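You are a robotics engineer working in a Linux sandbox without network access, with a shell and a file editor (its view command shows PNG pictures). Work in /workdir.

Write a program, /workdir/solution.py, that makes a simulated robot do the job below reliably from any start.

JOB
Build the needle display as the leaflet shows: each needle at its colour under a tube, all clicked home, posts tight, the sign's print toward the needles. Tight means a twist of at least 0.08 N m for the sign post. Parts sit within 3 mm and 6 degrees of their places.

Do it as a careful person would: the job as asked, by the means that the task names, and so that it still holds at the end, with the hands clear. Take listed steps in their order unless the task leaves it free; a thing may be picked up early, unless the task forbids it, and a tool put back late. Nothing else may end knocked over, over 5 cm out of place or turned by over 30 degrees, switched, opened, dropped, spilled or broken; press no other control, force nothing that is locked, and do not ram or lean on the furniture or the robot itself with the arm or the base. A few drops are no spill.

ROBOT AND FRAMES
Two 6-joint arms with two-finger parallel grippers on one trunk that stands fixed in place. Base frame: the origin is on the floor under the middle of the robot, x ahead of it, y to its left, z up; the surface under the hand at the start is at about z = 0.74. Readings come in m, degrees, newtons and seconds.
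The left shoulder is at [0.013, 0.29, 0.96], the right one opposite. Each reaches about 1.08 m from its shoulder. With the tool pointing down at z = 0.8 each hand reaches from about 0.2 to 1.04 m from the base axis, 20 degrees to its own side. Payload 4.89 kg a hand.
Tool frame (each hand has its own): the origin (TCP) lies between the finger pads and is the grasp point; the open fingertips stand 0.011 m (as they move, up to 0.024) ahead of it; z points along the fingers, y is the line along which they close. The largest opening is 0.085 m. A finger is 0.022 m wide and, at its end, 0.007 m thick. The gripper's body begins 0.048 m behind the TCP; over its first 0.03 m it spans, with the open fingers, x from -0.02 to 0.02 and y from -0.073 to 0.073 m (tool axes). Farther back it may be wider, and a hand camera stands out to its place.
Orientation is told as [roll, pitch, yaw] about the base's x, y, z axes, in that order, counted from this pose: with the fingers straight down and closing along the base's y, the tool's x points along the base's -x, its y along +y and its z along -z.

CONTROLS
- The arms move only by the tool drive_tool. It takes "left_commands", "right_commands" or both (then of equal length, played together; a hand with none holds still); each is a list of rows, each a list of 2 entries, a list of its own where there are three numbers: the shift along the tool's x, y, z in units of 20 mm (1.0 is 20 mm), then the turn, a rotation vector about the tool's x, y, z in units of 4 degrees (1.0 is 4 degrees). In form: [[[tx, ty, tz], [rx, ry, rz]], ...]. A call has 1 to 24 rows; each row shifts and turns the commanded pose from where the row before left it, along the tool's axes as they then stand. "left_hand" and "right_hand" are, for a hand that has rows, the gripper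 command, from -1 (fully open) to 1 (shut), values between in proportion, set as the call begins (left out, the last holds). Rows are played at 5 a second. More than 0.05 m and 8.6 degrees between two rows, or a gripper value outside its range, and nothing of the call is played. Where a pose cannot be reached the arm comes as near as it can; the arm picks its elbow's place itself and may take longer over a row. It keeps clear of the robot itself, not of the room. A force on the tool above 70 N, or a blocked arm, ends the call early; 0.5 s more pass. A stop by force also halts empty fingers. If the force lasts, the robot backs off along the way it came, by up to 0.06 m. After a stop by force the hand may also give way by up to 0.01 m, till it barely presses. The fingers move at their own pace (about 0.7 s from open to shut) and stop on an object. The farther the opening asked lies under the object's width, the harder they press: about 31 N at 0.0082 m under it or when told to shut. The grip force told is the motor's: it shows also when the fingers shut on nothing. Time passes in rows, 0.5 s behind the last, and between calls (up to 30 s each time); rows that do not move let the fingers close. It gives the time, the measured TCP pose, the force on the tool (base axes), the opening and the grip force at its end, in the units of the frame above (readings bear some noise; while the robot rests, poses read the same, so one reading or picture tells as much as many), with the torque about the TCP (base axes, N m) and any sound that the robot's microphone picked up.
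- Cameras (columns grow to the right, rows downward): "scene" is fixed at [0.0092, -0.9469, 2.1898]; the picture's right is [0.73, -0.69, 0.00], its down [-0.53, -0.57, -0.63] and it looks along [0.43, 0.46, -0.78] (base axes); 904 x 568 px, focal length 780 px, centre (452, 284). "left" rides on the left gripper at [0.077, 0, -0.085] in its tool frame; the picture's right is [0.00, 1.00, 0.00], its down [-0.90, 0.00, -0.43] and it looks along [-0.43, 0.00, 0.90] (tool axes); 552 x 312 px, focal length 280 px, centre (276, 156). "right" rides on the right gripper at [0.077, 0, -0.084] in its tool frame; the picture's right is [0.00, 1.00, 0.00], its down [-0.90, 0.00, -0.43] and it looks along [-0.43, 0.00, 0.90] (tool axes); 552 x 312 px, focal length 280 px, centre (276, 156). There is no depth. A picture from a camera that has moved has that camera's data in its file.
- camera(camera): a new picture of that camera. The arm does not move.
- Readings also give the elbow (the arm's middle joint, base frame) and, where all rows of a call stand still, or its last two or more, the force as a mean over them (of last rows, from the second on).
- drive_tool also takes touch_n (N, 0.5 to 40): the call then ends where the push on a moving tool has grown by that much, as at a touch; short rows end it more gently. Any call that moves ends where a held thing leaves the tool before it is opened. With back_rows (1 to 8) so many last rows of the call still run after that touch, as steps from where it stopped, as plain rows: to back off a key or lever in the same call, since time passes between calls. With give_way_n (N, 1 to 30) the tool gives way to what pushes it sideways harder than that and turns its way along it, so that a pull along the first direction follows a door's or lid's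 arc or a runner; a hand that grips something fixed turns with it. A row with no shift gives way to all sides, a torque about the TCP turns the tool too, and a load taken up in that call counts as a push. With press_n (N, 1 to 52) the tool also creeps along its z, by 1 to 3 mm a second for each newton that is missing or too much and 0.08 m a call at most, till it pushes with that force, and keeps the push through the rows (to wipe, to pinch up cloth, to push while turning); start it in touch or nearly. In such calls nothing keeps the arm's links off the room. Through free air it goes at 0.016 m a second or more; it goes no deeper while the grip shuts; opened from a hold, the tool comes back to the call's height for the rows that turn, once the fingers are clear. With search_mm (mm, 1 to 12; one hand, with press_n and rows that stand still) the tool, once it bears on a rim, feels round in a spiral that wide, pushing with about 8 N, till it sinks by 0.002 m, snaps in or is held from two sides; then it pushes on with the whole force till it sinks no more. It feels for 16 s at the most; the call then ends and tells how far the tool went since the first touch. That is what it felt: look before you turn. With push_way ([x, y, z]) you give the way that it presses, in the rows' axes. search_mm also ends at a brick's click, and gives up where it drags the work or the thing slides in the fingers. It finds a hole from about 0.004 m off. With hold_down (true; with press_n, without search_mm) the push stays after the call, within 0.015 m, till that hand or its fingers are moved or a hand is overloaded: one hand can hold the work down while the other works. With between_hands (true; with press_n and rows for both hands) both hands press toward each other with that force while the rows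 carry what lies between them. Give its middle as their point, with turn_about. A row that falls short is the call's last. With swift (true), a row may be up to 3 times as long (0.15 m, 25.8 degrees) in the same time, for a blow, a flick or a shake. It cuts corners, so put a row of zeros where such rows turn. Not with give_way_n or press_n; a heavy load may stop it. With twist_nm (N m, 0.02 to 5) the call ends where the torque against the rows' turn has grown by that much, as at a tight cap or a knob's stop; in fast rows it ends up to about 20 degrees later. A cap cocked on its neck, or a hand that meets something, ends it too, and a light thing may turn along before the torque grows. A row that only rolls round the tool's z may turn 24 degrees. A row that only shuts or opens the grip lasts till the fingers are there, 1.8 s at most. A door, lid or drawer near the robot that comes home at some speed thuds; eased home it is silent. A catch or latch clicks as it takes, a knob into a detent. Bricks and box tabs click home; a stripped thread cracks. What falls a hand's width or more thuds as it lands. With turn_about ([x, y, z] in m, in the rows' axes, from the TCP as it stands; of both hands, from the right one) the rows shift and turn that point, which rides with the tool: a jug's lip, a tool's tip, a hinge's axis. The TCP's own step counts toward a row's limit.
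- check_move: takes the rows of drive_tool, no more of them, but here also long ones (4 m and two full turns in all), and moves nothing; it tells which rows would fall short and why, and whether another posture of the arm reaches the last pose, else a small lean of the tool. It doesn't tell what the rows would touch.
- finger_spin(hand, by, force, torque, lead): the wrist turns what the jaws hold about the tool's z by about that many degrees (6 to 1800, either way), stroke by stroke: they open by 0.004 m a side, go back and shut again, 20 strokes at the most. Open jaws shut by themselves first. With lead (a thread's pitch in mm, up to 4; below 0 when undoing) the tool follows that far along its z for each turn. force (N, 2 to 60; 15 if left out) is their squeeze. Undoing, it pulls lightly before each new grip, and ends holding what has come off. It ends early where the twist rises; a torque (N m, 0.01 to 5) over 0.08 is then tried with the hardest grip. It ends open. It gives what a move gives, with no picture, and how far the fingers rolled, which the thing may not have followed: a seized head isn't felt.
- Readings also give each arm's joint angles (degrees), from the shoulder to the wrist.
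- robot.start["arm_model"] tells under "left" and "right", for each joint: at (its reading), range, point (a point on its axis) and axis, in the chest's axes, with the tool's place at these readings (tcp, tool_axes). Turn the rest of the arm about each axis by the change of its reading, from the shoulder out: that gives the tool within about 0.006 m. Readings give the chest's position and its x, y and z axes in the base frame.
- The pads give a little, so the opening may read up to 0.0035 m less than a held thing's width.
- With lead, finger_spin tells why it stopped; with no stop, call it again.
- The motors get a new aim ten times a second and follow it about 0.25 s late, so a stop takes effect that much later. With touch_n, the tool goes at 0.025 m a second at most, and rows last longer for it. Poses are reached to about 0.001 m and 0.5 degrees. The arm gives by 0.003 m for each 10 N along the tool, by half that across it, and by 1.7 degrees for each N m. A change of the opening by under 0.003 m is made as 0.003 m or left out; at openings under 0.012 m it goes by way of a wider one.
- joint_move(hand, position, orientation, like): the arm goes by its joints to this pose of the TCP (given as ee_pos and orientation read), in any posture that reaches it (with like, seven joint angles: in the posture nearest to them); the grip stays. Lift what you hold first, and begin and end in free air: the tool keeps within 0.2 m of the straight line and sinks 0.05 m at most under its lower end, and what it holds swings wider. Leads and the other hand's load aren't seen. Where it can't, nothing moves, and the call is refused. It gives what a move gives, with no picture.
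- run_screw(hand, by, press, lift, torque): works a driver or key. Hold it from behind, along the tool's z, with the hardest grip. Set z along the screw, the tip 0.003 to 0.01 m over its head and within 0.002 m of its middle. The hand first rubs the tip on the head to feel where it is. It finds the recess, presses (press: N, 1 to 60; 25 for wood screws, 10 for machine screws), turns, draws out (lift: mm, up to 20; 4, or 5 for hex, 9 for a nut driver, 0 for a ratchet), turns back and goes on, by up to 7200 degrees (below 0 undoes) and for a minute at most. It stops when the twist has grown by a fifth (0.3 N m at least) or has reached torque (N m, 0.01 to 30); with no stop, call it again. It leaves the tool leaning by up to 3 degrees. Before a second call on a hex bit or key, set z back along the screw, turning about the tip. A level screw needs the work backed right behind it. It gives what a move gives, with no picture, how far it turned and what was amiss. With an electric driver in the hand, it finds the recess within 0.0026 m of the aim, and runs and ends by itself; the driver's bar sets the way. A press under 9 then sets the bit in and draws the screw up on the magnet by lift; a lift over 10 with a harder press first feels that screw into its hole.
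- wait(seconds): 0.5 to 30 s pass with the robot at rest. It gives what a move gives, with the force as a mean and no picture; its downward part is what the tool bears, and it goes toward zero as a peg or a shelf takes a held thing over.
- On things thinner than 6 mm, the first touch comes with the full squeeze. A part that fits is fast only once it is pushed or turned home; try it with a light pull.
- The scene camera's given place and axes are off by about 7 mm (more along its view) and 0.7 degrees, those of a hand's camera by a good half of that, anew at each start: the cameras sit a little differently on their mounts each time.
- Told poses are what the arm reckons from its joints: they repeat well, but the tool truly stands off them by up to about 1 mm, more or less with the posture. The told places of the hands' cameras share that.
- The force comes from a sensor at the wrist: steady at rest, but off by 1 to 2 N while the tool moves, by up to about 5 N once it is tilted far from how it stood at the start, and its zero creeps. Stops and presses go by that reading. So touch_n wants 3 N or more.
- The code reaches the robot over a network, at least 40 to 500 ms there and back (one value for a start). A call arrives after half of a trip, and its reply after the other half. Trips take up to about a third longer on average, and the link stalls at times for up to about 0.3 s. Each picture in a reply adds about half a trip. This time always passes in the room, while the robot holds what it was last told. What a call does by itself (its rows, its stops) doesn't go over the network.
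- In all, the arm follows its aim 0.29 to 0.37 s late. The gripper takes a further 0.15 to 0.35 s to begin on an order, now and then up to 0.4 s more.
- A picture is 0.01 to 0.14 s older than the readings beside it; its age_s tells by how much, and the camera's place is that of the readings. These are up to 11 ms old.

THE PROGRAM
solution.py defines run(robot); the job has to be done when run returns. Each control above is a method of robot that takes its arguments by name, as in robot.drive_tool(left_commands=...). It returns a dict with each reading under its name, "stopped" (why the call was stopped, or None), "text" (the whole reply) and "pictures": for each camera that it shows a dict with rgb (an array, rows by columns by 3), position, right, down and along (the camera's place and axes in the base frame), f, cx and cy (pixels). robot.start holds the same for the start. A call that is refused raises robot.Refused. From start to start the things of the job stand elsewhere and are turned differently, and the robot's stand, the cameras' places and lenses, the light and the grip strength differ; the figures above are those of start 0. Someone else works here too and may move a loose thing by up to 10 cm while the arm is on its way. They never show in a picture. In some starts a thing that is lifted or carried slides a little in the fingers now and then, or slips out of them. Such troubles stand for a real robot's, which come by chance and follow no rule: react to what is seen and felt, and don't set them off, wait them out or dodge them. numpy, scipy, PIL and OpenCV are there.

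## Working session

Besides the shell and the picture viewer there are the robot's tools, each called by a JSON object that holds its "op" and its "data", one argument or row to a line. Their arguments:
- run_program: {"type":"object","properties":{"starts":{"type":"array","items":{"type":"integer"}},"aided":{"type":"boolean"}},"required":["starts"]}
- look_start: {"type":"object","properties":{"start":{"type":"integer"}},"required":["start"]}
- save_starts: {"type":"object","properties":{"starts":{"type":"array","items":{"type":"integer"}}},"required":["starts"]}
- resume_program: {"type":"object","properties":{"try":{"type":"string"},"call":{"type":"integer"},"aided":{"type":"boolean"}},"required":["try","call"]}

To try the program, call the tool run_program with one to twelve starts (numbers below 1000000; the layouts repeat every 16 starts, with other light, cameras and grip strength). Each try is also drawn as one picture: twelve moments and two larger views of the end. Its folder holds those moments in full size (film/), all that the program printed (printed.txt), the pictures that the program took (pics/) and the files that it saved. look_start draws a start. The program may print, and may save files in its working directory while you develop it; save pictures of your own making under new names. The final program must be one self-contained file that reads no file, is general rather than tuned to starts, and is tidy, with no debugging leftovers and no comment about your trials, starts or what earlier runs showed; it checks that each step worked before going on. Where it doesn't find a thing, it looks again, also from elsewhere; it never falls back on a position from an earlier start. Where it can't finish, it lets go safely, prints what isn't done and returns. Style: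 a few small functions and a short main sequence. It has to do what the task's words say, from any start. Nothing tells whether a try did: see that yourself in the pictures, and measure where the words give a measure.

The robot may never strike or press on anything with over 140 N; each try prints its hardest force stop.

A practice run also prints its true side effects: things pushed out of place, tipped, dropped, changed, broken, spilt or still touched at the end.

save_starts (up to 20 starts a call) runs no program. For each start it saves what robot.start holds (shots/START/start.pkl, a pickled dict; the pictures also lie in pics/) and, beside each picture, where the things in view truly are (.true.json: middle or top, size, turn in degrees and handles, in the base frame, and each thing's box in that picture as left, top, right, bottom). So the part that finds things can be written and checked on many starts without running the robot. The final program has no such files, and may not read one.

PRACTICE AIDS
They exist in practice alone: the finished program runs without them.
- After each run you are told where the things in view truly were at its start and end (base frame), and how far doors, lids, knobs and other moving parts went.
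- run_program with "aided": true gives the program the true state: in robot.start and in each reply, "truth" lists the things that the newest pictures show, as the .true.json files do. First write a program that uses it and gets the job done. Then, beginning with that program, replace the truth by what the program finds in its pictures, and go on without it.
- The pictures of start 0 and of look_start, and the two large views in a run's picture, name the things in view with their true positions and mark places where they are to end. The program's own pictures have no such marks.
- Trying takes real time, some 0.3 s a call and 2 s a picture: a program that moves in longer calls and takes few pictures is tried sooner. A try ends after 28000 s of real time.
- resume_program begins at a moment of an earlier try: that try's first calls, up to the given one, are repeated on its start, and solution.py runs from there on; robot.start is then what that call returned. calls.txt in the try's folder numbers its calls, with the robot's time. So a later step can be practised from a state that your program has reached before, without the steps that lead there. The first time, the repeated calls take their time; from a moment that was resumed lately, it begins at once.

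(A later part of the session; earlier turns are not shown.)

```bash
cd /workdir && cat src/g_bench.py src/h_pick.py
```

```text
# ---------------------------------------------------------------- moving among the things

PARK = shift(0.42, -0.62, 1.05) @ DOWN      # of the right arm
DETOURS = sorted(itertools.product((0, 3, 6, 10, 15, 22), (0, 15, 35)), key=sum)


class Bench:
    """The two arms and what is known about the things on the table."""

    def __init__(self, robot):
        self.released = {}
        self.arms = [Arm(robot, side, self.released) for side in ('left', 'right')]
        self.base = None
        self.bare = None            # the places where the table is seen to be bare
        self.fixtures, self.pegs, self.loose = [], [], []
        self.tried = []             # the tool poses of the grasps so far
        self.fitted, self.tight = {}, set()     # the seats that are filled, and the posts that are screwed in

    def things(self, but=None):
        parts = [('base', shift(0.036, 0, 0)), *(('collar', seat) for seat in COLLARS.values()), *self.fitted.values()]
        built = [] if self.base is None else [Thing(kind, self.base @ seat) for kind, seat in parts]
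        among_studs = not but or but.kind == 'tube' and not but.standing
        return [thing for thing in built + self.fixtures + self.pegs + self.loose
                if thing is not but and (among_studs or thing.kind != 'studs')]

    def lacking(self, names=SEATS):
        return [name for name in names if name not in self.fitted]

    def doubt(self, tool):
        """What speaks against a grasp that was tried before."""
        return 0.003 * sum(np.linalg.norm(tool[:3, 3] - tried[:3, 3]) < 0.006
                           and np.abs(np.diag(tool.T @ tried)[:3]).min() > 0.965 for tried in self.tried)

    def other(self, arm):
        return self.arms[arm is self.arms[0]]

    def arms_for(self, point):
        """Both arms, the nearer one first."""
        return self.arms if point[1] > 0 else self.arms[::-1]


def room(arm, postures, opening, things, held=None):
    """The least gap between the things and an arm, with what it holds, over these postures."""
    if any(angles is None for angles in postures):
        return -np.inf
    hand, spheres = hand_spheres(opening), []
    if held:
        hand = np.vstack([hand, np.pad(apply(held.pose, held.shape.points), [(0, 0), (0, 1)])])
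    for tool, links in map(arm.skeleton, postures):
        links = np.vstack([np.linspace(*links[:2], 6), links[2:]])
        spheres += [np.c_[apply(tool, hand[:, :3]), hand[:, 3]], np.c_[links, np.full(len(links), 0.062)]]
    spheres = np.concatenate(spheres)
    return (np.minimum(spheres[:, 2] - TABLE, gap_to(things, spheres[:, :3])) - spheres[:, 3]).min()


def route(arm, goal, opening, things):
    """Tool poses that lead to a goal by the joints, with the arm raised and folded as far as the things ask."""
    start, end = arm.angles, arm.joints(goal, 5)
    need = room(arm, [start, end], opening, things, arm.held)
    for lift, fold in DETOURS if end is not None else []:
        detour = np.array([0, -lift - fold / 2, fold, fold / 2 - lift, 0, 0])
        count = int(((np.abs(end - start) + 3 * np.abs(detour)) / [2.5, 2.5, 4, 6, 6, 6]).max()) + 2
        t = np.linspace(0, np.pi, count + 1)[1:, None]
        way = (start + (end - start) * (1 - np.cos(t)) / 2 + detour * np.sin(t)).clip(JOINT_LOW - 5, JOINT_HIGH + 5)
        if room(arm, way, opening, things, arm.held) > min(0.02, need - 0.2 * abs(need)):
            poses = [arm.skeleton(angles)[0] for angles in way]
            return [pose for a, b in zip([arm.pose] + poses, poses) for pose in line(a, b, 0.042, 7.5)]
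    return None


def go(bench, arm, goal, opening=None):
    """Takes an arm through free air to a pose; tells if there was a way."""
    way = route(arm, goal, opening or arm.opening, bench.things())
    if way and arm.drive(way, opening):
        raise Trouble('the arm was stopped on its way')
    return bool(way)


def park(bench, arm):
    place = arm.mirror @ PARK @ arm.mirror
    if not near(arm.pose, place, 0.03, 10) and not go(bench, arm, place):
        raise Trouble('the %s arm finds no way back' % arm.side)


def travel(bench, arm, goal, opening=None):
    park(bench, bench.other(arm))
    if not go(bench, arm, goal, opening):
        raise Trouble('the %s arm finds no free way' % arm.side)


def gaze(point, distance, heading, lean):
    """The tool pose from which the hand's camera sees a point clear of the fingers."""
    ray = apply(turn('y', -18), distance * UP)
    return shift(point) @ turn('yz', [-lean, heading]) @ DOWN @ shift(-ray - [0.077, 0, -0.085])


def look_at(bench, arm, point, distance, heading=0, lean=5):
    """A view of a point from about this distance, heading and lean, or from as near to them as the arm gets."""
    park(bench, bench.other(arm))
    changes = itertools.product((0, 0.04, 0.08, 0.14), (0, 20, -20, 45, -45, 90, -90), (0, 10, 20, 30, -15))
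    for farther, aside, flatter in sorted(changes, key=lambda c: 400 * c[0] + abs(c[1]) + abs(c[2])):
        pose = gaze(point, distance + farther, heading + aside, lean + flatter)
        if room(arm, [arm.joints(pose)], arm.opening, bench.things(), arm.held) > 0.025 and go(bench, arm, pose):
            return arm.look()
    raise Trouble('there is no way to look at a place')


# ---------------------------------------------------------------- looking round

def sweep(bench, arm, heading):
    """Views of an arm's half of the table, with the camera turned to this heading."""
    arm.grip(FULL_OPENING)
    side, ahead = 1 if arm.side == 'left' else -1, np.cos(np.radians(heading))
    rows = [(0.64, 5, 1), (0.78, 5, -1), (0.92, 20, 1)]
    return [look_at(bench, arm, [x + 0.04 * (1 - ahead), side * y, TABLE], 0.31, side * heading, lean * ahead)
            for x, lean, order in rows for y in (0.48, 0.26, 0.04)[::order]]


def best_base(views):
    view, labels = max(((view, find_labels(view)) for view in views), key=lambda sighting: len(sighting[1]))
    if len(labels) < 3:
        raise Trouble('the labels on the base are not in view')
    return rough_base(view, labels)


def learn_camera(bench, arm, views):
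    """Finds out how the hand's camera sits, from these views and more of the base's labels."""
    point = apply(best_base(views), [0, 0.06 if arm.side == 'left' else -0.06, 0])
    views += [look_at(bench, arm, point, 0.22, heading, lean) for heading, lean in ((-90, 0), (0, 25), (90, 0))]
    arm.camera_error = calibrate(views)[0]
    for view in views:
        view.correct(arm.camera_error)


def blank(views, outlines):
    """Takes what is accounted for out of the views, so that it isn't taken for something else."""
    for view, outline in itertools.product(views, outlines):
        view.hide(outline, 3)


def find_parts(bench, views, plan, kind):
    """The loose parts of a kind, on the table or standing on their seats."""
    seats = [bench.base @ SEATS[name][1] for name in bench.lacking() if SEATS[name][0] == kind]
    if not seats:
        return []
    if kind == 'sign':
        return find_sign(plan, views, bench.released)
    if kind in COLOURS:
        blank(views, [apply(bench.base, LABELS[kind] + LABEL_CORNERS)])
    found = find_on_seats(views, kind, seats)
    found += find_rods(views, kind, len(seats), bench.things() + found)
    if kind == 'post':
        found = [post for post in found if post.standing]
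        blank(views, [post.outline for post in found])
        found += find_rods(views, kind, len(seats), bench.things() + found)
    return sorted(found, key=rank)[:len(seats)]


def survey(bench, headings):
    """Looks over the whole table and finds all things on it anew."""
    views = []
    for arm in bench.arms[::-1]:
        seen = [view for heading in headings for view in sweep(bench, arm, heading)]
        if not arm.camera_error.any():
            learn_camera(bench, arm, seen)
        views += seen
    plan = from_above(views)
    bench.base, bench.bare = best_base(views), (np.abs(plan) < [0.08, 0.08, 0.35]).all(-1)
    uncovered = {colour for view in views for colour in find_labels(view)}
    blank(views, [apply(bench.base, LABELS[colour] + LABEL_CORNERS) for colour in uncovered]
          + [Thing(kind, bench.base @ seat).outline for kind, seat in bench.fitted.values()])
    bench.fixtures, bench.loose = (bench.fixtures[:1] or [find_leaflet(plan)]) + find_boards(plan, views), []
    for kind in ['sign', 'tube', 'post'] + COLOURS[::-1]:
        bench.loose += find_parts(bench, views, plan, kind)


# ---------------------------------------------------------------- planning a move

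ROOMY, TIGHT = 0.008, -0.002
WIDE, NARROW = 0.009, 0.006     # the play with which the fingers come down on a part, and leave it
EASY_POSTURE = np.array([0, 30, 75, 105, 90, 0])

# How a part is handled: the height of the fingertips on it when it stands and when it lies, the height
# from which the hand comes straight down, and the heights and widths at which it can be held just to shift it.
Handling = collections.namedtuple('Handling', 'standing lying rise holds')
HANDLING = {'tube': Handling(0.053, 0.042, 0.075, [(0.033, 0.022), (0.012, 0.022), (0.054, 0.022)]),
            'post': Handling(0.08, 0.04, 0.055, [(0.057, 0.016), (0.025, 0.016), (0.09, 0.016)]),
            'sign': Handling(0.02, None, 0.035, []),
            **dict.fromkeys(COLOURS, Handling(0.008, 0.0155, 0.06, [(0.013, 0.012), (0.006, 0.012)]))}

# A grasp is the tool's pose in the part's frame; the goal is where the action is to leave the part.
Grasp = collections.namedtuple('Grasp', 'pose width')
Plan = collections.namedtuple('Plan', 'merit action arm part grasp goal')


def best(options):
    return max(options, key=lambda option: option[0], default=(-np.inf, None))


def grasp_on(width, height, lean, depth, corner=0, flip=0):
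    """A grasp with the fingertips' middle, or a corner, at this height and that deep beyond a part's axis."""
    return Grasp(shift(depth, 0, height) @ turn('y', -lean) @ DOWN
                 @ shift(0.011 * corner, 0, -tip_reach(width)) @ turn('z', flip), width)


def spun(grasp, angle):
    return grasp._replace(pose=turn('z', angle) @ grasp.pose)


def seating_grasps(part):
    """The grasps from which a part can go straight to its seat."""
    handling, radius = HANDLING[part.kind], part.shape.radius
    width = 2 * radius
    if part.kind == 'sign':
        return [spun(grasp_on(width, handling.standing, lean, 0.005, 0, flip), side) for side in (90, -90)
                for lean, flip in ((10, 0), (25, 0), (10, 180), (25, 180), (35, 180), (45, 180)) if part.standing]
    if part.standing:
        return [grasp_on(width, handling.standing, lean, 0.003) for lean in (15, 25, 35, 45)]
    return [grasp_on(width, handling.lying, lean, radius - 0.0024, 1) for lean in (45, 38, 52)
            if part.on_table or part.kind == 'tube']


def carrying_grasps(part):
    """The grasps from above by which a lying part can be laid down elsewhere, each with how insecure it is."""
    radius = HANDLING[part.kind].holds[0][1] / 2
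    stances = [*grid([90], (0, 0.7, -0.7, 1.15, -1.15)), (65, 1), (115, -1), (45, 1), (135, -1)]
    bites = [(radius - 0.003, 0), (0.004, 0), *grid([0.0035], (20, -20)), *grid([0.0016], (10, -10, 35, -35))]
    for (height, width), (lean, corner), (depth, roll), flip in itertools.product(
            HANDLING[part.kind].holds, stances, bites, (0, 180)):
        risk = (depth < 0.002) + (abs(roll) > 30) + (abs(corner) > 1) + (abs(lean - 90) > 30)
        yield spun(grasp_on(width, height, lean, depth, corner, flip), roll), risk
    if part.kind != 'post':
        length = part.shape.length
        for side, flip in itertools.product((0, 0.6, -0.6), (90, -90)):
            ends = grasp_on(length, length / 2, 90, min(0.005, radius - 0.0025))
            yield Grasp(ends.pose @ turn('z', flip) @ shift(0.011 * side, 0, 0), length), 2 * (part.kind != 'tube')


def access(arm, part_pose, kind, grasp, play, things):
    """How good a grasp is to come straight down to: the room on the way, less a little for an awkward posture."""
    pose, opening = part_pose @ grasp.pose, grasp.width + play
    angles = arm.joints(pose)
    gap = room(arm, [angles], opening, things)
    if gap < TIGHT:
        return -np.inf
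    way = [arm.joints(backed(pose, z)) for z in np.linspace(0.006, HANDLING[kind].rise + 0.004, 5)]
    gap = min(ROOMY, gap + 0.006 * (gap > 0.0005), room(arm, way, opening, things))
    return gap - 6e-6 * np.abs(angles - EASY_POSTURE).sum() if gap > TIGHT else -np.inf


def direct_plans(bench, arm, parts, seat):
    """The ways for an arm to take one of these parts straight to the seat."""
    seat, goals = bench.base @ seat, {}
    for part in parts:
        things = bench.things(part)
        for k, grasp in enumerate(seating_grasps(part)):
            merit, angle = best((access(arm, part.pose, part.kind, spun(grasp, angle), WIDE, things), angle)
                                for angle in (part.spins if part.standing else [0]))
            if merit == -np.inf:
                continue
            if (part.standing, k) not in goals:
                goals[part.standing, k] = best((access(arm, seat, part.kind, spun(grasp, end), NARROW, things), end)
                                               for end in part.spins)
            goal_merit, end = goals[part.standing, k]
            yield Plan(np.dot(sorted([merit, goal_merit]), [0.9, 0.1]), insert, arm, part, spun(grasp, angle),
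                       inverse(bench.base) @ seat @ turn('z', end - angle))


def inland(area, points):
    """How deep these points lie within an area of the table."""
    cells = (points - GRID[0, 0])[..., :2] / CELL
    return ndimage.map_coordinates(ndimage.distance_transform_edt(area) * CELL, np.moveaxis(cells, -1, 0), order=0)


def resting_places(bench, arm, kind, standing):
    """Poses on bare table in which a part has room all round, and can be taken from to its seat."""
    bare, things, shape = ndimage.binary_closing(bench.bare, iterations=2), bench.things(), SHAPES[kind]
    table, points = ndimage.binary_fill_holes(bare), GRID[::8, ::8].reshape(-1, 3)
    points = points[inland(bare, points) > 0.035]
    cost = (np.linalg.norm(apply(arm.mirror, points) - [0.74, -0.25, TABLE], axis=1)
            - 12 * np.minimum(gap_to(things, points), 0.075) - 12 * np.minimum(inland(table, points), 0.12))
    stance = np.eye(4) if standing else shift(-shape.length / 2, 0, shape.radius) @ turn('y', 90)
    poses = np.array([shift(x, y, TABLE) @ turn('z', yaw) @ stance
                      for x, y, _ in points[np.argsort(cost)[:24:4]] for yaw in range(0, 360, 30)])
    outlines = np.array([apply(pose, shape.points) for pose in poses])
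    free = (gap_to(things, outlines).min(1) > 0.008) & (inland(table, outlines).min(1) > 0.015)
    return [pose for pose in poses[free]
            if access(arm, pose, kind, seating_grasps(Thing(kind, pose))[0], WIDE, things) > 0.005][:24]


def detour_plans(bench, arm, parts, _):
    """The ways for an arm to lay one of these parts down where it is easier to take."""
    lying = [part for part in parts if part.rolls]
    ways = [(access(arm, part.pose, part.kind, grasp, WIDE, things) - 0.001 * risk
             - bench.doubt(part.pose @ grasp.pose), part, grasp)
            for part in lying for things in [bench.things(part)] for grasp, risk in carrying_grasps(part)]
    ways = sorted((way for way in ways if way[0] > -np.inf), key=lambda way: -way[0])[:6]
    places = resting_places(bench, arm, lying[0].kind, False) if ways else []
    for merit, part, grasp in ways:
        goal_merit, goal = best((access(arm, pose, part.kind, grasp, NARROW, bench.things(part)), pose)
                                for pose in places)
        yield Plan(min(merit, goal_merit) - 0.003, lay_down, arm, part, grasp, goal)


def shoving_plans(bench, arm, parts, _):
    """The ways for the shut fingers to shove one of these parts by its end, out from what it lies against."""
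    for part, way, side, roll in itertools.product([part for part in parts if part.rolls], (1, -1), (1, -1), (0, 25)):
        things, half = bench.things(part), part.shape.length / 2
        tip = [part.shape.radius - 0.003 - 0.011 * np.sin(np.radians(roll)), 0.007 * side, half - way * (half + 0.018)]
        touch = Grasp(shift(tip) @ turn('z', -side * roll) @ grasp_on(0, 0, 90, 0, 0, 90 * side * way).pose, 0)
        places = [part.pose @ shift(0, 0.025 * side * share, 0.07 * way * share) for share in (0, 0.5, 1)]
        ahead = apply(part.pose, (half + way * np.linspace(half, half + 0.05, 6))[:, None] * UP)
        if gap_to(things, ahead).min() > 0.002:
            merit = min(access(arm, place, part.kind, touch, 0, things) for place in places)
            yield Plan(min(merit, 0.1 * merit) - 0.002, shove, arm, part, touch, places[-1])


def tipping_plans(bench, arm, parts, _):
    """The ways for an arm to give a fallen sign a quarter turn: it is set on a rack's end, tipped most of the way."""
    signs = [part for part in parts if part.kind == 'sign' and not part.standing]
    racks = [thing.pose for thing in bench.fixtures if thing.shape is SHAPES['rack']]
    for sign, rack, end, side, flip in itertools.product(signs, racks, (0, 180), (1, -1), (90, -90)):
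        across, wide, high = (2, 0.017, 0.01) if abs(sign.pose[2, 2]) < 0.5 else (0, 0.01, 0.017)
        level = shift(sign.anchor) @ turn('z', np.degrees(np.arctan2(*sign.pose[1::-1, across])))
        tool = level @ shift(0, -0.055 * side, 0) @ turn('z', flip) @ grasp_on(2 * wide, high - 0.011, 0, 0).pose
        tipped = shift(0.06, 0, 0.012 + 0.93 * wide + 0.37 * high) @ turn('yz', [-68, 90 * side])
        goal = rack @ turn('z', end) @ tipped @ inverse(level) @ sign.pose
        grasp, things = Grasp(inverse(sign.pose) @ tool, 2 * wide), bench.things(sign)
        merit = min(access(arm, sign.pose, 'sign', grasp, WIDE, things), access(arm, goal, 'sign', grasp, NARROW, things),
                    gap_to([thing for thing in things if thing.kind != 'board'], Thing('sign', goal).outline).min())
        yield Plan(merit if merit > TIGHT else -np.inf, tip_over, arm, sign, grasp, goal)


def choose(bench, names):
    """The best next move towards filling one of these seats, and that seat's name."""
    firsts = {SEATS[name][0]: name for name in names[::-1]}
    options = []
    for name in sorted(firsts.values(), key=names.index):
        kind, seat = SEATS[name]
        parts = [part for part in bench.loose if part.kind == kind]
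        for arm in bench.arms_for(parts[0].anchor) if parts else []:
            for family in (direct_plans, detour_plans, shoving_plans, tipping_plans):
                options += [(plan.merit - bench.doubt(plan.part.pose @ plan.grasp.pose), plan, name)
                            for plan in family(bench, arm, parts, seat) if plan.merit > -np.inf]
                if best(options)[0] > 0.002:
                    return best(options)[1:]
    if not options:
        raise Trouble('no part for the %s is to be seen, or to be got at' % names[0])
    return best(options)[1:]
```

```bash
cd /workdir && cat src/i_job.py; cat exp/debug.py; cat build.sh
```

```text
# ---------------------------------------------------------------- picking up and putting down

def feel_to(arm, pose, force=4):
    """Moves slowly until something is touched; gives the distance that was left."""
    for _ in range(2):
        if not arm.move(pose, 0.005, touch_n=force) or apart(arm.pose, pose)[0] < 0.014:
            break
    return apart(arm.pose, pose)[0]


def find_base(bench, arm, seat):
    """Measures the base's place anew from the labels by a seat."""
    for distance, heading in ((0.2, 0), (0.3, 30), (0.36, -30)):
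        point = apply(bench.base, [0.01, np.clip(seat[1, 3], -0.09, 0.09), 0])
        view = look_at(bench, arm, point, distance, heading, 10)
        labels = find_labels(view)
        if len(labels) > 3:
            bench.base = rough_base(view, labels)
            return
    raise Trouble('the base is not where it was')


def look_closely(bench, plan):
    """Fits the part's pose to a view from the side and to one from over the grasp; tells if the plan still holds."""
    arm, part, before, tool = plan.arm, plan.part, plan.part.pose, plan.part.pose @ plan.grasp.pose
    across = (part.pose if part.rolls else tool)[:3, 1]
    heading = (np.degrees(np.arctan2(across[1], across[0])) + 90) % 180 - 90
    middle = apply(part.pose, part.shape.length / 2 * UP)
    views = [look_at(bench, arm, middle, 0.28 if part.kind == 'sign' else 0.2, heading, 20)]
    travel(bench, arm, backed(tool, HANDLING[part.kind].rise), plan.grasp.width + WIDE)
    views.append(arm.look())
    fitted = fit_sign(part, views, bench.released) if part.kind == 'sign' else fit_rod(part, views)
    if fitted.clarity < (1 if part.rolls else 0.65):
        raise Trouble('a part is not where it was')
    return (near(before, part.pose, 0.012, 12)
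            and access(arm, part.pose, part.kind, plan.grasp, WIDE, bench.things(part)) > min(0, plan.merit) - 0.002)


def reach_down(bench, arm, tool, rise):
    """Lowers the fingers straight down to a pose, feeling for anything in their way."""
    bench.tried.append(tool)
    arm.settle(backed(tool, rise))
    if feel_to(arm, tool) > 0.003:
        raise Trouble('the fingers met something on their way down')


def way_up(bench, arm, tool, rise):
    """The way up from a grasp. A part from near the table's edge is first drawn inwards, low over the table."""
    inwards = bench.base[0, 3] - 0.02 - tool[0, 3]
    for share, height in grid((1, 0.7, 0.4), (0.025, 0.045)) if inwards > 0.02 else []:
        low, far = raised(tool, height), shift(share * inwards, 0, 0) @ tool
        way = [low] + line(low, raised(far, height), 0.02) + line(raised(far, height), raised(far, rise), 0.02)
        if room(arm, [arm.joints(pose) for pose in way], arm.opening, bench.things(), arm.held) > 0.006:
            return way
    return [raised(tool, 0.03), raised(tool, rise)]


def pick_up(bench, plan):
    arm, part = plan.arm, plan.part
    tool, rise = part.pose @ plan.grasp.pose, HANDLING[part.kind].rise
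    reach_down(bench, arm, tool, rise)
    held = Thing(part.kind, inverse(arm.pose) @ part.pose)
    held.pose[1, 3] = inverse(plan.grasp.pose)[1, 3]
    arm.grip(0)
    if abs(arm.opening - plan.grasp.width) > 0.004:
        raise Trouble('the fingers did not get hold of a part')
    arm.held, arm.source = held, part.pose
    bench.loose.remove(part)
    if part.kind in COLOURS and part.standing:
        bench.pegs.append(Thing('peg', part.pose))
    arm.drive([raised(tool, z) for z in (0.003, 0.008, 0.016)] + way_up(bench, arm, tool, rise))


def let_go(arm):
    """Opens the fingers a little and leaves upwards."""
    rise = HANDLING[arm.held.kind].rise
    arm.part_gone()
    arm.grip(arm.opening + NARROW)
    arm.move(backed(arm.pose, rise), 0.015)


def set_down(bench, arm, goal):
    tool, kind = goal @ inverse(arm.held.pose), arm.held.kind
    travel(bench, arm, raised(tool, HANDLING[kind].rise))
    arm.settle(raised(tool, HANDLING[kind].rise))
    feel_to(arm, raised(tool, -0.008), 3)
    bench.loose.append(Thing(kind, goal))
    let_go(arm)


def lay_down(bench, plan, _):
    pick_up(bench, plan)
    set_down(bench, plan.arm, plan.goal)


def tip_over(bench, plan, name):
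    lay_down(bench, plan, name)
    survey(bench, [0])


def shove(bench, plan, _):
    arm, rise = plan.arm, HANDLING[plan.part.kind].rise
    arm.grip(0)
    reach_down(bench, arm, plan.part.pose @ plan.grasp.pose, rise)
    arm.move(plan.goal @ plan.grasp.pose, 0.004, touch_n=5)
    arm.move(backed(arm.pose, rise), 0.015)
    survey(bench, [0])


def put_aside(bench, arm):
    """Sets what an arm holds down on bare table, upright or lying as the part and the grasp allow."""
    part, grasp, things = arm.held, Grasp(inverse(arm.held.pose), arm.opening), bench.things()
    for standing in (False,) if part.kind == 'post' else (True, False):
        for pose, angle in itertools.product(resting_places(bench, arm, part.kind, standing), part.spins):
            if access(arm, raised(pose, 0.008), part.kind, spun(grasp, angle), NARROW, things) > 0.002:
                return set_down(bench, arm, pose @ turn('z', angle))
    set_down(bench, arm, arm.source)


# ---------------------------------------------------------------- seating

def search(arm, force, width):
    """Bears the held part down lightly and feels round for the way in; tells if it sank."""
    return arm.drive([arm.pose] * 3, press_n=force, search_mm=width, push_way=list(arm.pose[:3, :3].T @ -UP))


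def height_over(arm, tool):
    return arm.pose[2, 3] - tool[2, 3]


def click_home(arm, tool):
    """Pushes a needle or a tube into its seat, where the tool has this pose; tells if it clicked."""
    unloaded, arm.clicked = arm.force, False
    feel_to(arm, raised(tool, -0.006))
    for force, width in ((20, 0), (20, 3), (22, 0), (24, 5), (26, 0))[int(height_over(arm, tool) > 0.0035):]:
        if arm.clicked or height_over(arm, tool) > 0.024:
            break
        if width:
            search(arm, force, width)
        else:
            arm.move(raised(arm.pose, -0.006 - YIELD * force), 0.0015, touch_n=force)
        arm.relax(unloaded)
    return arm.clicked


def find_hole(arm, tool):
    """Touches the base beside a hole with the post, then dips it in ever farther round; tells if it went in."""
    unloaded, beside = arm.force, shift(0.008, 0, 0) @ tool
    arm.settle(raised(beside, 0.03))
    top = feel_to(arm, raised(beside, -0.008)) - 0.008
    for count, k in enumerate([*range(10), *range(20), *range(10), *range(50)]):
        spot = shift(apply(turn('z', 137.5 * count), [0.0007 * np.sqrt(k + 0.3 * (count > 0)), 0, top])) @ tool
        arm.move(raised(arm.pose, 0.004))
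        arm.settle(raised(spot, 0.004))
        feel_to(arm, raised(spot, -0.011))
        if height_over(arm, spot) < -0.003:
            arm.relax(unloaded)
            return True
        top += np.clip(height_over(arm, spot), -0.0003, 0.0003)
    return False


def slip_on(arm, tool):
    """Lowers the sign onto the posts' pins; tells if it went all the way."""
    unloaded = arm.force
    for _ in range(2):
        feel_to(arm, raised(tool, -0.006))
    for width in (3, 5, 7):
        if 0.005 < height_over(arm, tool) < 0.024:
            search(arm, 10, width)
            arm.relax(unloaded)
    return abs(height_over(arm, tool)) < 0.005


def hover(bench, arm, goal):
    """Carries the held part to right over its seat; gives the tool's pose for it to be home."""
    tool = bench.base @ goal @ inverse(arm.held.pose)
    travel(bench, arm, raised(tool, HANDLING[arm.held.kind].rise))
    arm.settle(raised(tool, HANDLING[arm.held.kind].rise))
    return tool


def insert(bench, plan, name):
    """Picks a part up and puts it into the seat of this name."""
    arm, kind = plan.arm, plan.part.kind
    pick_up(bench, plan)
    tool, view = hover(bench, arm, plan.goal), arm.look()
    labels = find_labels(view)
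    if labels and not labels_in_place(view, labels.items(), bench.base, 0.005):
        find_base(bench, arm, plan.goal)
        tool = hover(bench, arm, plan.goal)
    seat = {'post': find_hole, 'sign': slip_on}.get(kind, click_home)
    if not seat(arm, tool):
        arm.move(raised(tool, HANDLING[kind].rise), 0.005)
        raise Trouble('the %s did not go into its seat' % name)
    let_go(arm)
    if seat is click_home and not arm.clicked:
        raise Trouble('the %s popped out again' % name)
    bench.fitted[name] = SEATS[name]


def fill(bench, names):
    """Fills these seats, shifting parts first where they lie awkwardly."""
    for _ in range(5 * len(names) + 3):
        if not bench.lacking(names):
            return
        plan, name = choose(bench, bench.lacking(names))
        if plan.action is insert:
            find_base(bench, plan.arm, plan.goal)
        if look_closely(bench, plan):
            plan.action(bench, plan, name)
    raise Trouble('the parts do not stay where they are seen')


# ---------------------------------------------------------------- tightening

PITCH, TWIST, POST_WIDTH = 0.001, 0.15, 0.016


def stroke(post, lean, start, sweep):
    """The tool poses of one clockwise stroke on a post."""
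    grasp = grasp_on(POST_WIDTH, 0.08, lean, 0.01 * np.sin(np.radians(lean)))
    return [post @ shift(0, 0, -PITCH * angle / 360) @ spun(grasp, start - angle).pose
            for angle in range(0, sweep + 1, 8)]


def best_stroke(bench, arm, post):
    """The most upright and longest stroke that the arm has reach and room for."""
    things = [thing for thing in bench.things() if not near(thing.pose, post, 0.001, 1)]
    for lean, sweep, start in itertools.product((0, 10, 20, 30), (192, 120), range(-180, 180, 15)):
        way = stroke(post, lean, start, sweep)
        postures = [arm.joints(pose) for pose in way + [raised(way[0], HANDLING['post'].rise)]]
        if room(arm, postures, POST_WIDTH + WIDE, things) > 0.004 and np.abs(np.diff(postures[:-1], axis=0)).max() < 20:
            return way
    raise Trouble('there is no room to turn a post')


def tighten(bench, name):
    """Screws a post in, stroke by stroke, until it resists from the start of a stroke too."""
    seat, rise = SEATS[name][1], HANDLING['post'].rise
    arm = bench.arms_for(apply(bench.base, seat[:3, 3]))[0]
    find_base(bench, arm, seat)
    way, resisted = best_stroke(bench, arm, bench.base @ seat), False
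    travel(bench, arm, raised(way[0], rise), POST_WIDTH + WIDE)
    reach_down(bench, arm, way[0], rise)
    for _ in range(24):
        arm.grip(0)
        if abs(arm.opening - POST_WIDTH) > 0.003:
            del bench.fitted[name]
            raise Trouble('the %s is not in its hole' % name)
        resisted, resisted_before = arm.drive(way[1:], twist_nm=TWIST), resisted
        reached = np.argmin([apart(arm.pose, pose)[1] for pose in way])
        drift = (arm.pose - way[reached])[:3, 3] * [0.5, 0.5, 0]
        way = [shift(drift) @ pose for pose in way]
        arm.grip(POST_WIDTH + WIDE)
        if resisted and resisted_before and reached < 5:
            bench.tight.add(name)
            arm.move(raised(arm.pose, rise), 0.015)
            return
        arm.drive(way[reached:0:-2] + way[:1], swift=True)
    raise Trouble('the %s does not get tight' % name)


# ---------------------------------------------------------------- the job

STAGES = [list(SEATS)[:7], list(SEATS)[7:14], ['left post'], ['right post'], ['sign']]
SURVEY_HEADINGS = [[0], [0], [0, -150], [35], [-35, 150], [0], [20, -150]]      # by the setbacks in a row


def inspect(bench):
    """Looks the display over; a seat that turns out to be empty counts as not filled."""
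    arm = max(bench.arms, key=lambda arm: arm.pose[0, 3])
    views = [look_at(bench, arm, apply(bench.base, [0.02, 0, 0.04]), 0.3, heading, 35) for heading in (-15, 15)]
    bench.base = best_base(views)
    shown = {name: Thing(kind, bench.base @ seat) for name, (kind, seat) in bench.fitted.items()
             if kind != 'post' and kind + ' tube' not in bench.fitted}
    for name, part in shown.items():
        backwards = name == 'sign' and print_share(part, -1, views) < 0.25
        if backwards or scores(part.shape, [part.pose], views, 0.002)[0] < 0.2:
            del bench.fitted[name]
    if bench.lacking(shown):
        raise Trouble('not in place: ' + ', '.join(bench.lacking(shown)))


def build(bench):
    """Does what is left of the leaflet's steps, and takes the hands away."""
    for names in STAGES:
        fill(bench, names)
        if not names[0].endswith('post'):
            inspect(bench)
        elif names[0] not in bench.tight:
            tighten(bench, names[0])
    for arm in bench.arms:
        park(bench, arm)


def free_hand(bench, arm):
    """Leaves a hand empty and well above the table."""
    if not arm.held:
        arm.grip(arm.opening + NARROW)
    arm.move(raised(arm.pose, max(0, TABLE + 0.16 - arm.pose[2, 3])), 0.015)
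    if arm.held:
        put_aside(bench, arm)


def worked(robot, step, *arguments):
    try:
        step(*arguments)
    except (Trouble, ValueError, robot.Refused) as trouble:
        print('Setback: %s.' % trouble)
        return False
    return True


def run(robot):
    bench, setbacks, most = Bench(robot), 0, 0
    while setbacks < len(SURVEY_HEADINGS):
        if worked(robot, survey, bench, SURVEY_HEADINGS[setbacks]) and worked(robot, build, bench):
            return
        for arm in bench.arms:
            worked(robot, free_hand, bench, arm)
        setbacks = 1 if len(bench.fitted) > most else setbacks + 1
        most = max(most, len(bench.fitted))
    loose_posts = [name + ' tight' for name in ('left post', 'right post') if name not in bench.tight]
    print('Not done:', ', '.join(bench.lacking() + loose_posts) or 'the last check')


# ======== DEBUG (not in the final file)
import pickle, time, re
LOG=open('log.txt','w'); SHOTS=[]; STATE={'n':0}
def say(*a): print(*a,file=LOG,flush=True)
def r_(v,k=1000,d=1): return str(np.round(np.asarray(v,float)*k,d).tolist()).replace(' ','')
class Spy:
    def __init__(self,robot): self.r=robot; self.start=robot.start; self.Refused=robot.Refused
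    def drive_tool(self,**k):
        STATE['n']+=1; STATE['reply']=r=self.r.drive_tool(**k); return r
    def camera(self,**k):
        STATE['n']+=1; STATE['shot']=r=self.r.camera(**k); return r
_drive=Arm.drive
def drive(self,poses,opening=None,**o):
    try: return _drive(self,poses,opening,**o)
    finally:
        r=STATE['reply']; extra=[l for l in r['text'].split('\n') if not l.startswith(('left','right','chest','t:','stopped'))]
        st=(r['stopped'] or '').split(';')[0].replace('stopped in ','').replace('the force on the tool changed by as much as was asked','TOUCH').replace('it sank and bears again, or is held from two sides','SANK')
        if o and 'swift' not in o or st or extra or opening is not None and len(poses)==1:
            say('   #%d'%STATE['n'],self.side[0],'t%.0f'%r['t'],{k:v for k,v in o.items() if k!='push_way'} or ('grip',opening),'off',r_(self.pose[:3,3]-poses[-1][:3,3]),'%.1fdeg'%apart(self.pose,poses[-1])[1],'F',r_(self.force,1),'T',r_(r[self.side+'_wrist_torque'],1,2),'gap %.1f'%(self.opening*1000),re.sub(r' \(\w+ hand\)','',st),*[e.replace('tool went since the first touch','went') for e in extra])
Arm.drive=drive
_look=Arm.look
def look(self):
    v=_look(self); shot=STATE['shot']; p=shot['pictures'][self.side]; STATE['truth']=shot.get('truth') or []
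    SHOTS.append(dict(n=STATE['n'],side=self.side,picture={k:p[k] for k in ('rgb','position','right','down','along','f','cx','cy')},pose=self.pose,opening=self.opening,truth=STATE['truth'],err=self.camera_error,grey=self.grey,held=self.held and (self.held.kind,self.held.pose),things=[(t.kind,t.pose,t.shape.pieces) for t in STATE['bench'].things()]))
    if self.held: say('  held',vs_truth(self.held.kind,self.pose@self.held.pose))
    return v
Arm.look=look
def vs_truth(kind,pose):
    c=apply(pose,SHAPES[kind].length/2*UP); T=[t for t in STATE.get('truth',[]) if {'post':'sign post','sign':'header'}.get(kind,kind) in t['name']]
    if not T: return '(no truth)'
    t=min(T,key=lambda t:np.linalg.norm(c-t['centre']))
    return 'err %s tilt %.0f/%s'%(r_(c-t['centre'],d=0).replace('.0',''),np.degrees(np.arccos(np.clip(pose[2,2],-1,1))),t['tilt']) if np.linalg.norm(c-t['centre'])<.03 else '(no truth)'
def wrap(name,before=None,after=None):
    f=globals()[name]
    def g(*a,**k):
        m=before and before(*a,**k)
        try: r=f(*a,**k)
        except Trouble as e: say('  !! #%d'%STATE['n'],name,e); raise
        if after: after(r,m,*a,**k)
        return r
    g.__name__=name; globals()[name]=g
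_init=Bench.__init__
def init(self,robot): _init(self,robot); STATE['bench']=self
Bench.__init__=init
def tilt_(T): return np.degrees(np.arccos(np.clip(-T[2,2],-1,1)))
def chosen(r,m,b,names):
    p,name=r
    say('#%d'%STATE['n'],'choose',name.replace(' ','_'),p.arm.side,p.action.__name__,'from',r_(p.part.anchor,d=0),'stand' if p.part.standing else 'lie','lean %.0f w %.0f merit %.1f'%(tilt_(p.grasp.pose),1000*p.grasp.width,1000*p.merit))
wrap('survey',after=lambda r,m,b,*a:say('#%d survey'%STATE['n'],' '.join('%s%.0f'%(t.kind[:2],100*t.score)+('' if t.standing or t.kind=='tube' else '_'+r_(t.anchor,d=0).replace('.0','')) for t in b.loose),r_(b.base[:2,3])))
wrap('choose',after=chosen)
wrap('look_closely',lambda b,p:p.part.pose,lambda r,m,b,p:say('  close %.2f'%p.part.score,'moved',r_(p.part.pose[:3,3]-m[:3,3]),'%.1fdeg'%apart(m,p.part.pose)[1],vs_truth(p.part.kind,p.part.pose),'' if r else 'REPLAN'))
wrap('find_base',lambda b,a,s:b.base,lambda r,m,b,a,s:say('  base moved',r_((inverse(m)@b.base)[:2,3]),'yaw %.2f'%np.degrees(np.arctan2(b.base[1,0],b.base[0,0]))))
for _n in ('click_home','find_hole','slip_on'): wrap(_n,after=lambda r,m,a,tool:say('  home' if r else '  !! NOT HOME',r_(a.pose[:3,3]-tool[:3,3])))
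wrap('best_stroke',after=lambda w,m,*a:say('  stroke lean %.0f rows %d'%(tilt_(w[0]),len(w))))
wrap('inspect',after=lambda r,m,b:say('  inspected'))
for _n in ('pick_up','lay_down','travel','tighten','look_at','insert','put_aside','fill','shove','tip_over','park','free_hand'): wrap(_n)
_run=run
def run(robot):
    try: _run(Spy(robot))
    finally:
        pickle.dump(SHOTS,open('shots.pkl','wb')); import resource; print('cpu %.0f rss %d'%(time.process_time(),resource.getrusage(resource.RUSAGE_SELF).ru_maxrss//1024))
#!/bin/bash
# usage: ./build.sh [experiment.py]
cd /workdir; cat src/*.py $1 > solution.py; python3 -c "import ast;ast.parse(open('solution.py').read())" && wc -l solution.py
```

```bash
cd /workdir && cat wb.py p1.py par.sh off.py t17.py; cat exp/e10.py exp/e12.py; cat brief.py; ls view/*.pkl; ls runs
```

```text
from off import *
G=globals(); load_src(G)
import sys,time
np.set_printoptions(precision=3,suppress=True,linewidth=170)
def load_bench(f,s):
    class Rb: start=pickle.load(open(f'shots/{s%16}/start.pkl','rb'))
    b=Bench(Rb); F,L,P,b.base,b.bare,b.fitted=pickle.load(open(f,'rb'))
    b.fixtures=[Thing(k,p,Shape(*pc) if k in('board','studs') else None) for k,p,pc in F]; b.loose=[Thing(*t) for t in L]; b.pegs=[Thing(*t) for t in P]
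    return b
def why(arm,pose,opening,things):
    a=arm.joints(pose)
    if a is None: return 'unreach'
    tool,links=arm.skeleton(a); hand=hand_spheres(opening); links=np.vstack([np.linspace(*links[:2],6),links[2:]])
    S=np.concatenate([np.c_[apply(tool,hand[:,:3]),hand[:,3]],np.c_[links,np.full(len(links),.062)]])
    o=[((t.distance(S[:,:3])-S[:,3]).min(),t.kind,(t.distance(S[:,:3])-S[:,3]).argmin()) for t in things]+[((S[:,2]-TABLE-S[:,3]).min(),'table',(S[:,2]-S[:,3]).argmin())]
    return ' '.join('%s %.0f %s'%(k,1000*d,hand[i].round(3).tolist() if i<len(hand) else 'link%d'%(i-len(hand))) for d,k,i in sorted(o)[:3])
"""offline planner test"""
from off import *
G=globals(); load_src(G)
import time,sys
def world(s):
    W,base,bare=pickle.load(open(f'view/w{s}.pkl','rb'))
    class Rb: start=pickle.load(open(f'shots/{s%16}/start.pkl','rb'))
    b=Bench(Rb); T=[Thing(k,p,Shape(*pc) if k in('board','studs') else None) for k,p,pc in W]; b.base=base; b.bare=bare
    b.fixtures=[t for t in T if t.kind in('board','studs','leaflet')]; b.loose=[t for t in T if t not in b.fixtures]
    return b
if __name__=='__main__':
  for s in map(int,sys.argv[1:]):
    b=world(s); o=[]; t0=time.time()
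    for name,(kind,seat) in SEATS.items():
        for _ in range(3):
            try: p=choose(b,kind,seat)
            except Trouble as e: o.append('!!'+kind); break
            lean=np.degrees(np.arccos(-p.grasp.pose[2,2]))
            o.append('%s%s%s%.0f:%.0f'%(kind[:2] if kind not in COLOURS else '',p.arm.side[0].upper(),'' if p.seats else '=' if p.grasp.width>.05 else '~',lean,p.merit*1000))
            if p.seats: b.loose.remove(p.part); break
            p.part.pose=p.goal
        b.fitted[name]=kind,seat
        if kind=='post':
            t1=time.time(); a=b.arms_for(apply(b.base,seat[:3,3]))[0]; w=best_stroke(b,a,Thing('post',b.base@seat)); o.append('[lean %.0f rows %d %.1fs]'%(np.degrees(np.arccos(-w[0][2,2])),len(w),time.time()-t1))
        if name in('blue needle','pink tube','left post','sign'):
            t1=time.time(); a=p.arm; a.held=Thing(kind,inverse(p.grasp.pose)); a.opening=p.grasp.width
            G['lay_down']=lambda b,a,g:o.append('(aside %s %.2f %.1fs)'%(g[:2,3].round(2),g[2,2],time.time()-t1))
            try: put_aside(b,a)
            except Trouble as e: o.append('(NO ROOM)')
            a.held=None
    print(s,'%.0fs'%(time.time()-t0),' '.join(o).replace('tu',''),flush=True)
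#!/bin/bash
(python3 $1 0 17 18 20 24 25 > /tmp/a.txt 2>&1 &  python3 $1 26 27 29 30 31 > /tmp/b.txt 2>&1; wait); cat /tmp/a.txt /tmp/b.txt
"""offline helpers"""
import pickle,json,glob,types,numpy as np,cv2
def raw_views(s,side):
    """all pictures of this arm in order: list of dict(rgb,position,...)"""
    out=[]
    for f in sorted(glob.glob(f'sv/{s}/pics/*_{side}.json'))[1:]:
        j=json.load(open(f)); j['rgb']=cv2.imread(f[:-5]+'.png')[...,::-1].copy(); out.append(j)
    return out
def truth(s): return pickle.load(open(f'sv/{s}/cal.pkl','rb'))['truth']
def all_truth(s):
    T=list(truth(s))
    for f in sorted(glob.glob(f'sv/{s}/[nt]*.pkl')):
        for t in pickle.load(open(f,'rb'))['truth'] or []:
            if not any(t['name']==u['name'] and np.linalg.norm(np.subtract(t['centre'],u['centre']))<.004 for u in T): T.append(t)
    return T
def load_src(g):
    for f in sorted(glob.glob('src/*.py')): exec(compile(open(f).read(),f,'exec'),g)
def fake_arm(g,side,err=None): return types.SimpleNamespace(side=side,grey=None,opening=.085,camera_error=np.zeros(6) if err is None else err,pose=None)
def mkview(g,p,arm):
    T=np.eye(4); T[:3,:3]=np.stack([p['right'],p['down'],p['along']],1); T[:3,3]=p['position']
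    C=np.eye(4); C[:3,:3]=np.array([[0,1,0],[-.9014,0,-.4329],[-.4329,0,.9014]]).T; C[:3,3]=[.077,0,-.085]
    arm.pose=T@np.linalg.inv(C); return g['View'](p,arm)
def views_of(g,s,side):
    err,base=pickle.load(open('sv/cal.pkl','rb'))[s,side]; arm=fake_arm(g,side,err)
    return [mkview(g,p,arm) for p in raw_views(s,side)],base
def draw(g,v,things,scale=2):
    im=cv2.resize(np.clip(v.rgb*170,0,255).astype(np.uint8)[...,::-1],None,fx=scale,fy=scale,interpolation=cv2.INTER_CUBIC)
    for t in things:
        e=g['apply'](np.linalg.inv(t.pose),v.eye)
        for paint,(p,st,a,b) in t.shape.rims:
            m=((p-e)*a).sum(1)*((p-e)*b).sum(1)<0
            for q,d in zip(p[m],st[m]):
                u=(v.pixels(g['apply'](t.pose,[q-d*.25,q+d*.25]))+.5)*scale-.5
                if np.abs(u).max()<4000: cv2.line(im,tuple(np.int32(u[0]*8)),tuple(np.int32(u[1]*8)),(0,255,0),1,cv2.LINE_AA,3)
    return im
def sheet(out,ims,cols):
    while len(ims)%cols: ims.append(np.zeros_like(ims[0]))
    cv2.imwrite(out,np.vstack([np.hstack(ims[i:i+cols]) for i in range(0,len(ims),cols)]))
def survey_views(g,s):
    d=pickle.load(open(f'ns/{s}/survey.pkl','rb')); arms={k:fake_arm(g,k,e) for k,e in d['err'].items()}; V=[]
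    for e in d['log'][:d['n']]:
        a=arms[e['side']]; a.pose=e['pose']; a.opening=e['opening']; V.append(g['View'](e['picture'],a))
    T=list(d['truth'])
    for e in d['log']:
        for t in e['truth'] or []:
            if not any(t['name']==u['name'] and np.linalg.norm(np.subtract(t['centre'],u['centre']))<.004 for u in T): T.append(t)
    return V,T
def shot_view(g,e):
    a=fake_arm(g,e['side'],e['err']); a.pose=e['pose']; a.opening=e['opening']; a.grey=e['grey']; v=g['View'](e['picture'],a)
    v.things=[g['Thing'](k,p,g['Shape'](*pc) if k in('board','studs') else None) for k,p,pc in e['things']]
    v.held=e['held'] and g['Thing'](e['held'][0],e['pose']@e['held'][1]); v.e=e; return v
def run_surveys(g,d):
    """[(n, views, truth, fitted kinds)] for each finished survey of a run"""
    import re
    S=pickle.load(open(d+'/shots.pkl','rb')); out=[]
    L=open(d+'/log.txt').read(); prev={}
    for m in re.finditer(r'^#(\d+) survey',L,re.M): prev[int(m[1])]=max([0]+[int(x) for x in re.findall(r'!! #(\d+)',L[:m.start()])])
    for n in [int(m[1]) for m in re.finditer(r'^#(\d+) survey',open(d+'/log.txt').read(),re.M)]:
        E=[e for e in S if e['n']<=n][-(36 if out and n-prev[n]>80 else 18 if out else 24):]
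        for e in E: e['err']=[f['err'] for f in S if f['side']==e['side']][-1]
        T=[]
        for e in E:
            for t in e['truth']:
                if not any(t['name']==u['name'] and np.linalg.norm(np.subtract(t['centre'],u['centre']))<.004 for u in T): T.append(t)
        after=([e for e in S if e['n']>n] or [E[-1]])[0]
        out.append((n,E,T,after))
    return out
from p2 import *
from wb import why
def dump(d,k):
    b,V,T=bench_from(d,k); pickle.dump(([(t.kind,t.pose,t.shape.pieces) for t in b.fixtures],[(t.kind,t.pose) for t in b.loose],[(t.kind,t.pose) for t in b.pegs],b.base,b.bare,b.fitted),open('view/b_%s_%d.pkl'%(d,k),'wb'))
    print(d,k,[(t.kind,'%.2f'%t.score,t.anchor,t.pose[:3,2]) for t in b.loose if not t.standing and t.kind!='tube'],b.fixtures[0].pose[:3,3],b.fixtures[0].pose[:3,1])
for a in sys.argv[1:]: d,k=a.split(':'); dump(d,int(k))

# practice only: opens the fingers on the way, to exercise the recovery
_go=go; DROPS=[]
def go(bench,arm,goal,opening=None):
    if 'rng' not in STATE: STATE['rng']=np.random.default_rng(int(abs(arm.robot.start['left_ee_pos'][0])*1e4)+int(arm.robot.start['pictures']['left']['rgb'].sum()))
    rng=STATE['rng']
    if arm.held:
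        kind=arm.held.kind; cls='needle' if kind in COLOURS else kind
        if DROPS.count(cls)<{'needle':2,'tube':2}.get(cls,1) and rng.random()<{'needle':.22,'tube':.12,'post':.3,'sign':.6}[cls]:
            way=route(arm,goal,arm.opening,bench.things())
            if way:
                arm.drive(way[:max(1,int(len(way)*rng.uniform(0,1)))]); DROPS.append(cls)
                say('  !! #%d'%STATE['n'],'go DROP_%s_at_%s'%(kind,r_((arm.pose@arm.held.pose)[:3,3],d=0)))
                arm.held=None; arm.grip(arm.opening+.008); arm.grip(0)
                raise Trouble('dropped on purpose')
    return _go(bench,arm,goal,opening)

# practice only: tries unusual carrying grasps on a needle and a post
def lay(bench,name):
    plan,name=choose(bench,[name]); part=plan.part; arm=plan.arm
    grasp=spun(grasp_on(2*part.shape.radius,HANDLING[part.kind].standing,45,.003),0)
    merit,angle=best((access(arm,part.pose,part.kind,spun(grasp,a),WIDE,bench.things(part)),a) for a in part.spins)
    plan=plan._replace(grasp=spun(grasp,angle),merit=merit); look_closely(bench,plan); pick_up(bench,plan)
    g=Grasp(inverse(arm.held.pose),arm.opening)
    for pose,a in itertools.product(resting_places(bench,arm,part.kind,False),part.spins):
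        if access(arm,raised(pose,.008),part.kind,spun(g,a),NARROW,bench.things())>.002:
            set_down(bench,arm,pose@turn('z',a)); return arm
def run(robot):
    global carrying_grasps
    bench=Bench(Spy(robot)); survey(bench,[0]); arm=lay(bench,'orange needle')
    L=SHAPES['orange'].length; ends=grasp_on(L,L/2,90,.0035)
    tests=[('ends%.1f'%s,[Grasp(ends.pose@turn('z',f)@shift(.011*s*np.sign(f),0,0),L) for f in (90,-90)]) for s in (0,.6,-.6)]
    tests+=[('h%.0f l%d c%.2f d%.1f r%d'%(1000*h,l,c,1000*d,r),[spun(grasp_on(.012,h,l,d,c,f),r) for f in (0,180)]) for h,l,c,d,r in ((.013,90,0,.0016,35),(.013,90,0,.0016,-10),(.006,90,1.15,.003,0),(.013,90,-1.15,.003,0),(.013,45,1,.003,0),(.013,90,0,.0035,20))]
    for name,gs in tests:
        carrying_grasps=lambda part:[(g,0) for g in gs]; bench.tried=[]
        try:
            parts=[p for p in bench.loose if p.kind=='orange']
            for _ in range(2):
                plan=max(detour_plans(bench,arm,parts,None),key=lambda p:p.merit)
                if look_closely(bench,plan): break
            lay_down(bench,plan,None); say('TEST',name,'ok')
        except (Trouble,ValueError) as e:
            say('TEST',name,'FAILED',e); worked(robot,free_hand,bench,arm)
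            V=sweep(bench,arm,0); bench.loose=[p for p in bench.loose if p.kind!='orange']; bench.loose+=find_parts(bench,V,None,'orange')
    pickle.dump(SHOTS,open('shots.pkl','wb'))
import sys,re
for d in sys.argv[1:]:
    print('==',d); out=[]; last=''
    for l in open(d+'/log.txt'):
        l=l.rstrip()
        m=re.match(r'#(\d+) choose (\w+) (\w+) (\w+) from (\S+) (\w+) lean (\d+) w (\d+) merit (\S+)',l)
        if m:
            nm=m[2].split('_'); out.append('\n#%s %s %s%s%s m%s'%(m[1],nm[0][:2]+nm[-1][0].upper(),m[3][0].upper(),'~w'+m[8]+':' if m[4]=='lay_down' else m[4].upper() if m[4] in('shove','tip_over') else '|' if m[6]=='stand' else '_',m[7],m[9])); continue
        m=re.search(r'close (\S+) .*?(err (\S+)|no truth)',l)
        if m: out.append('c%s%s%s'%(m[1][1:],m[3] or '','RE' if 'REPLAN' in l else '')); continue
        m=re.search(r'held err (\S+) tilt (\d+)/(\d+)',l)
        if m: out.append('h%s%s'%(m[1],'' if abs(int(m[2])-int(m[3]))<3 else '/%s'%m[3])); continue
        m=re.search(r'base moved \[(\S+),(\S+)\]',l)
        if m and max(abs(float(m[1])),abs(float(m[2])))>2.9: out.append('B[%s,%s]'%(m[1],m[2]))
        m=re.match(r"\s+#(\d+) \w t\d+ (\{.*?\}) off \[(\S+),(\S+),(\S+)\] (\S+)deg F \[(\S+),(\S+),(\S+)\].*gap (\S+)(.*)",l)
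        if m:
            o=eval(m[2]); t=m[11]; c='*' if 'snap' in t else ''
            if 'search_mm' in o: out.append('S%s%s%s'%('' if 'SANK' in t else '?',m[5],c))
            elif 'twist_nm' in o: out.append('T%s'%(re.search(r'row (\d+)',t)[1] if 'row' in t else '.'))
            elif o.get('touch_n',0)>8: out.append('P%s%s'%('' if 'TOUCH' in t else '?',c))
            elif 'TOUCH' in t: out.append('t%s%s'%(m[5],c))
            continue
        m=re.search(r'home (\S+)',l)
        if m: out.append('H'+m[1]); continue
        if '!!' in l:
            w=l.split(None,3)[-1]
            if w!=last: out.append('\n'+l.strip())
            last=w; continue
        if 'survey' in l: out.append('\n'+l); last=''
        if 'stroke' in l: out.append(l.strip())
    print(' '.join(out))
view/b34.pkl
view/b_019_start68_1.pkl
view/b_019_start68_2.pkl
view/b_019_start68_5.pkl
view/b_019_start71_7.pkl
view/b_019_start72_1.pkl
view/b_019_start72_4.pkl
view/b_019_start74_2.pkl
view/b_019_start75_1.pkl
view/b_019_start75_4.pkl
view/carries.pkl
view/plans.pkl
view/w0.pkl
view/w17.pkl
view/w18.pkl
view/w20.pkl
view/w24.pkl
view/w25.pkl
view/w26.pkl
view/w27.pkl
view/w29.pkl
view/w30.pkl
view/w31.pkl
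002_start0
003_start0
004_start0
005_start0
006_start0
007_start13
008_start13
009_start13
010_start0
010_start1
010_start2
010_start3
010_start4
010_start5
010_start6
010_start7
011_start10
011_start11
011_start12
011_start13
011_start14
011_start15
011_start8
011_start9
012_start0
013_start17
013_start18
013_start20
013_start24
013_start25
013_start26
013_start27
013_start29
013_start30
013_start31
014_start31
015_start32
015_start34
015_start37
015_start40
015_start41
015_start45
016_start33
016_start34
016_start35
016_start36
016_start37
016_start38
016_start39
016_start41
016_start42
016_start43
016_start44
016_start45
017_start34
017_start35
017_start38
017_start46
017_start47
017_start48
018_start50
018_start51
018_start53
018_start54
018_start61
018_start62
019_start65
019_start68
019_start71
019_start72
019_start74
019_start75
020_start80
020_start82
020_start83
020_start87
020_start88
020_start92
021_start8
022_start3
022_start8
023_start100
023_start101
023_start102
023_start105
023_start106
023_start107
023_start109
023_start97
024_start106
```

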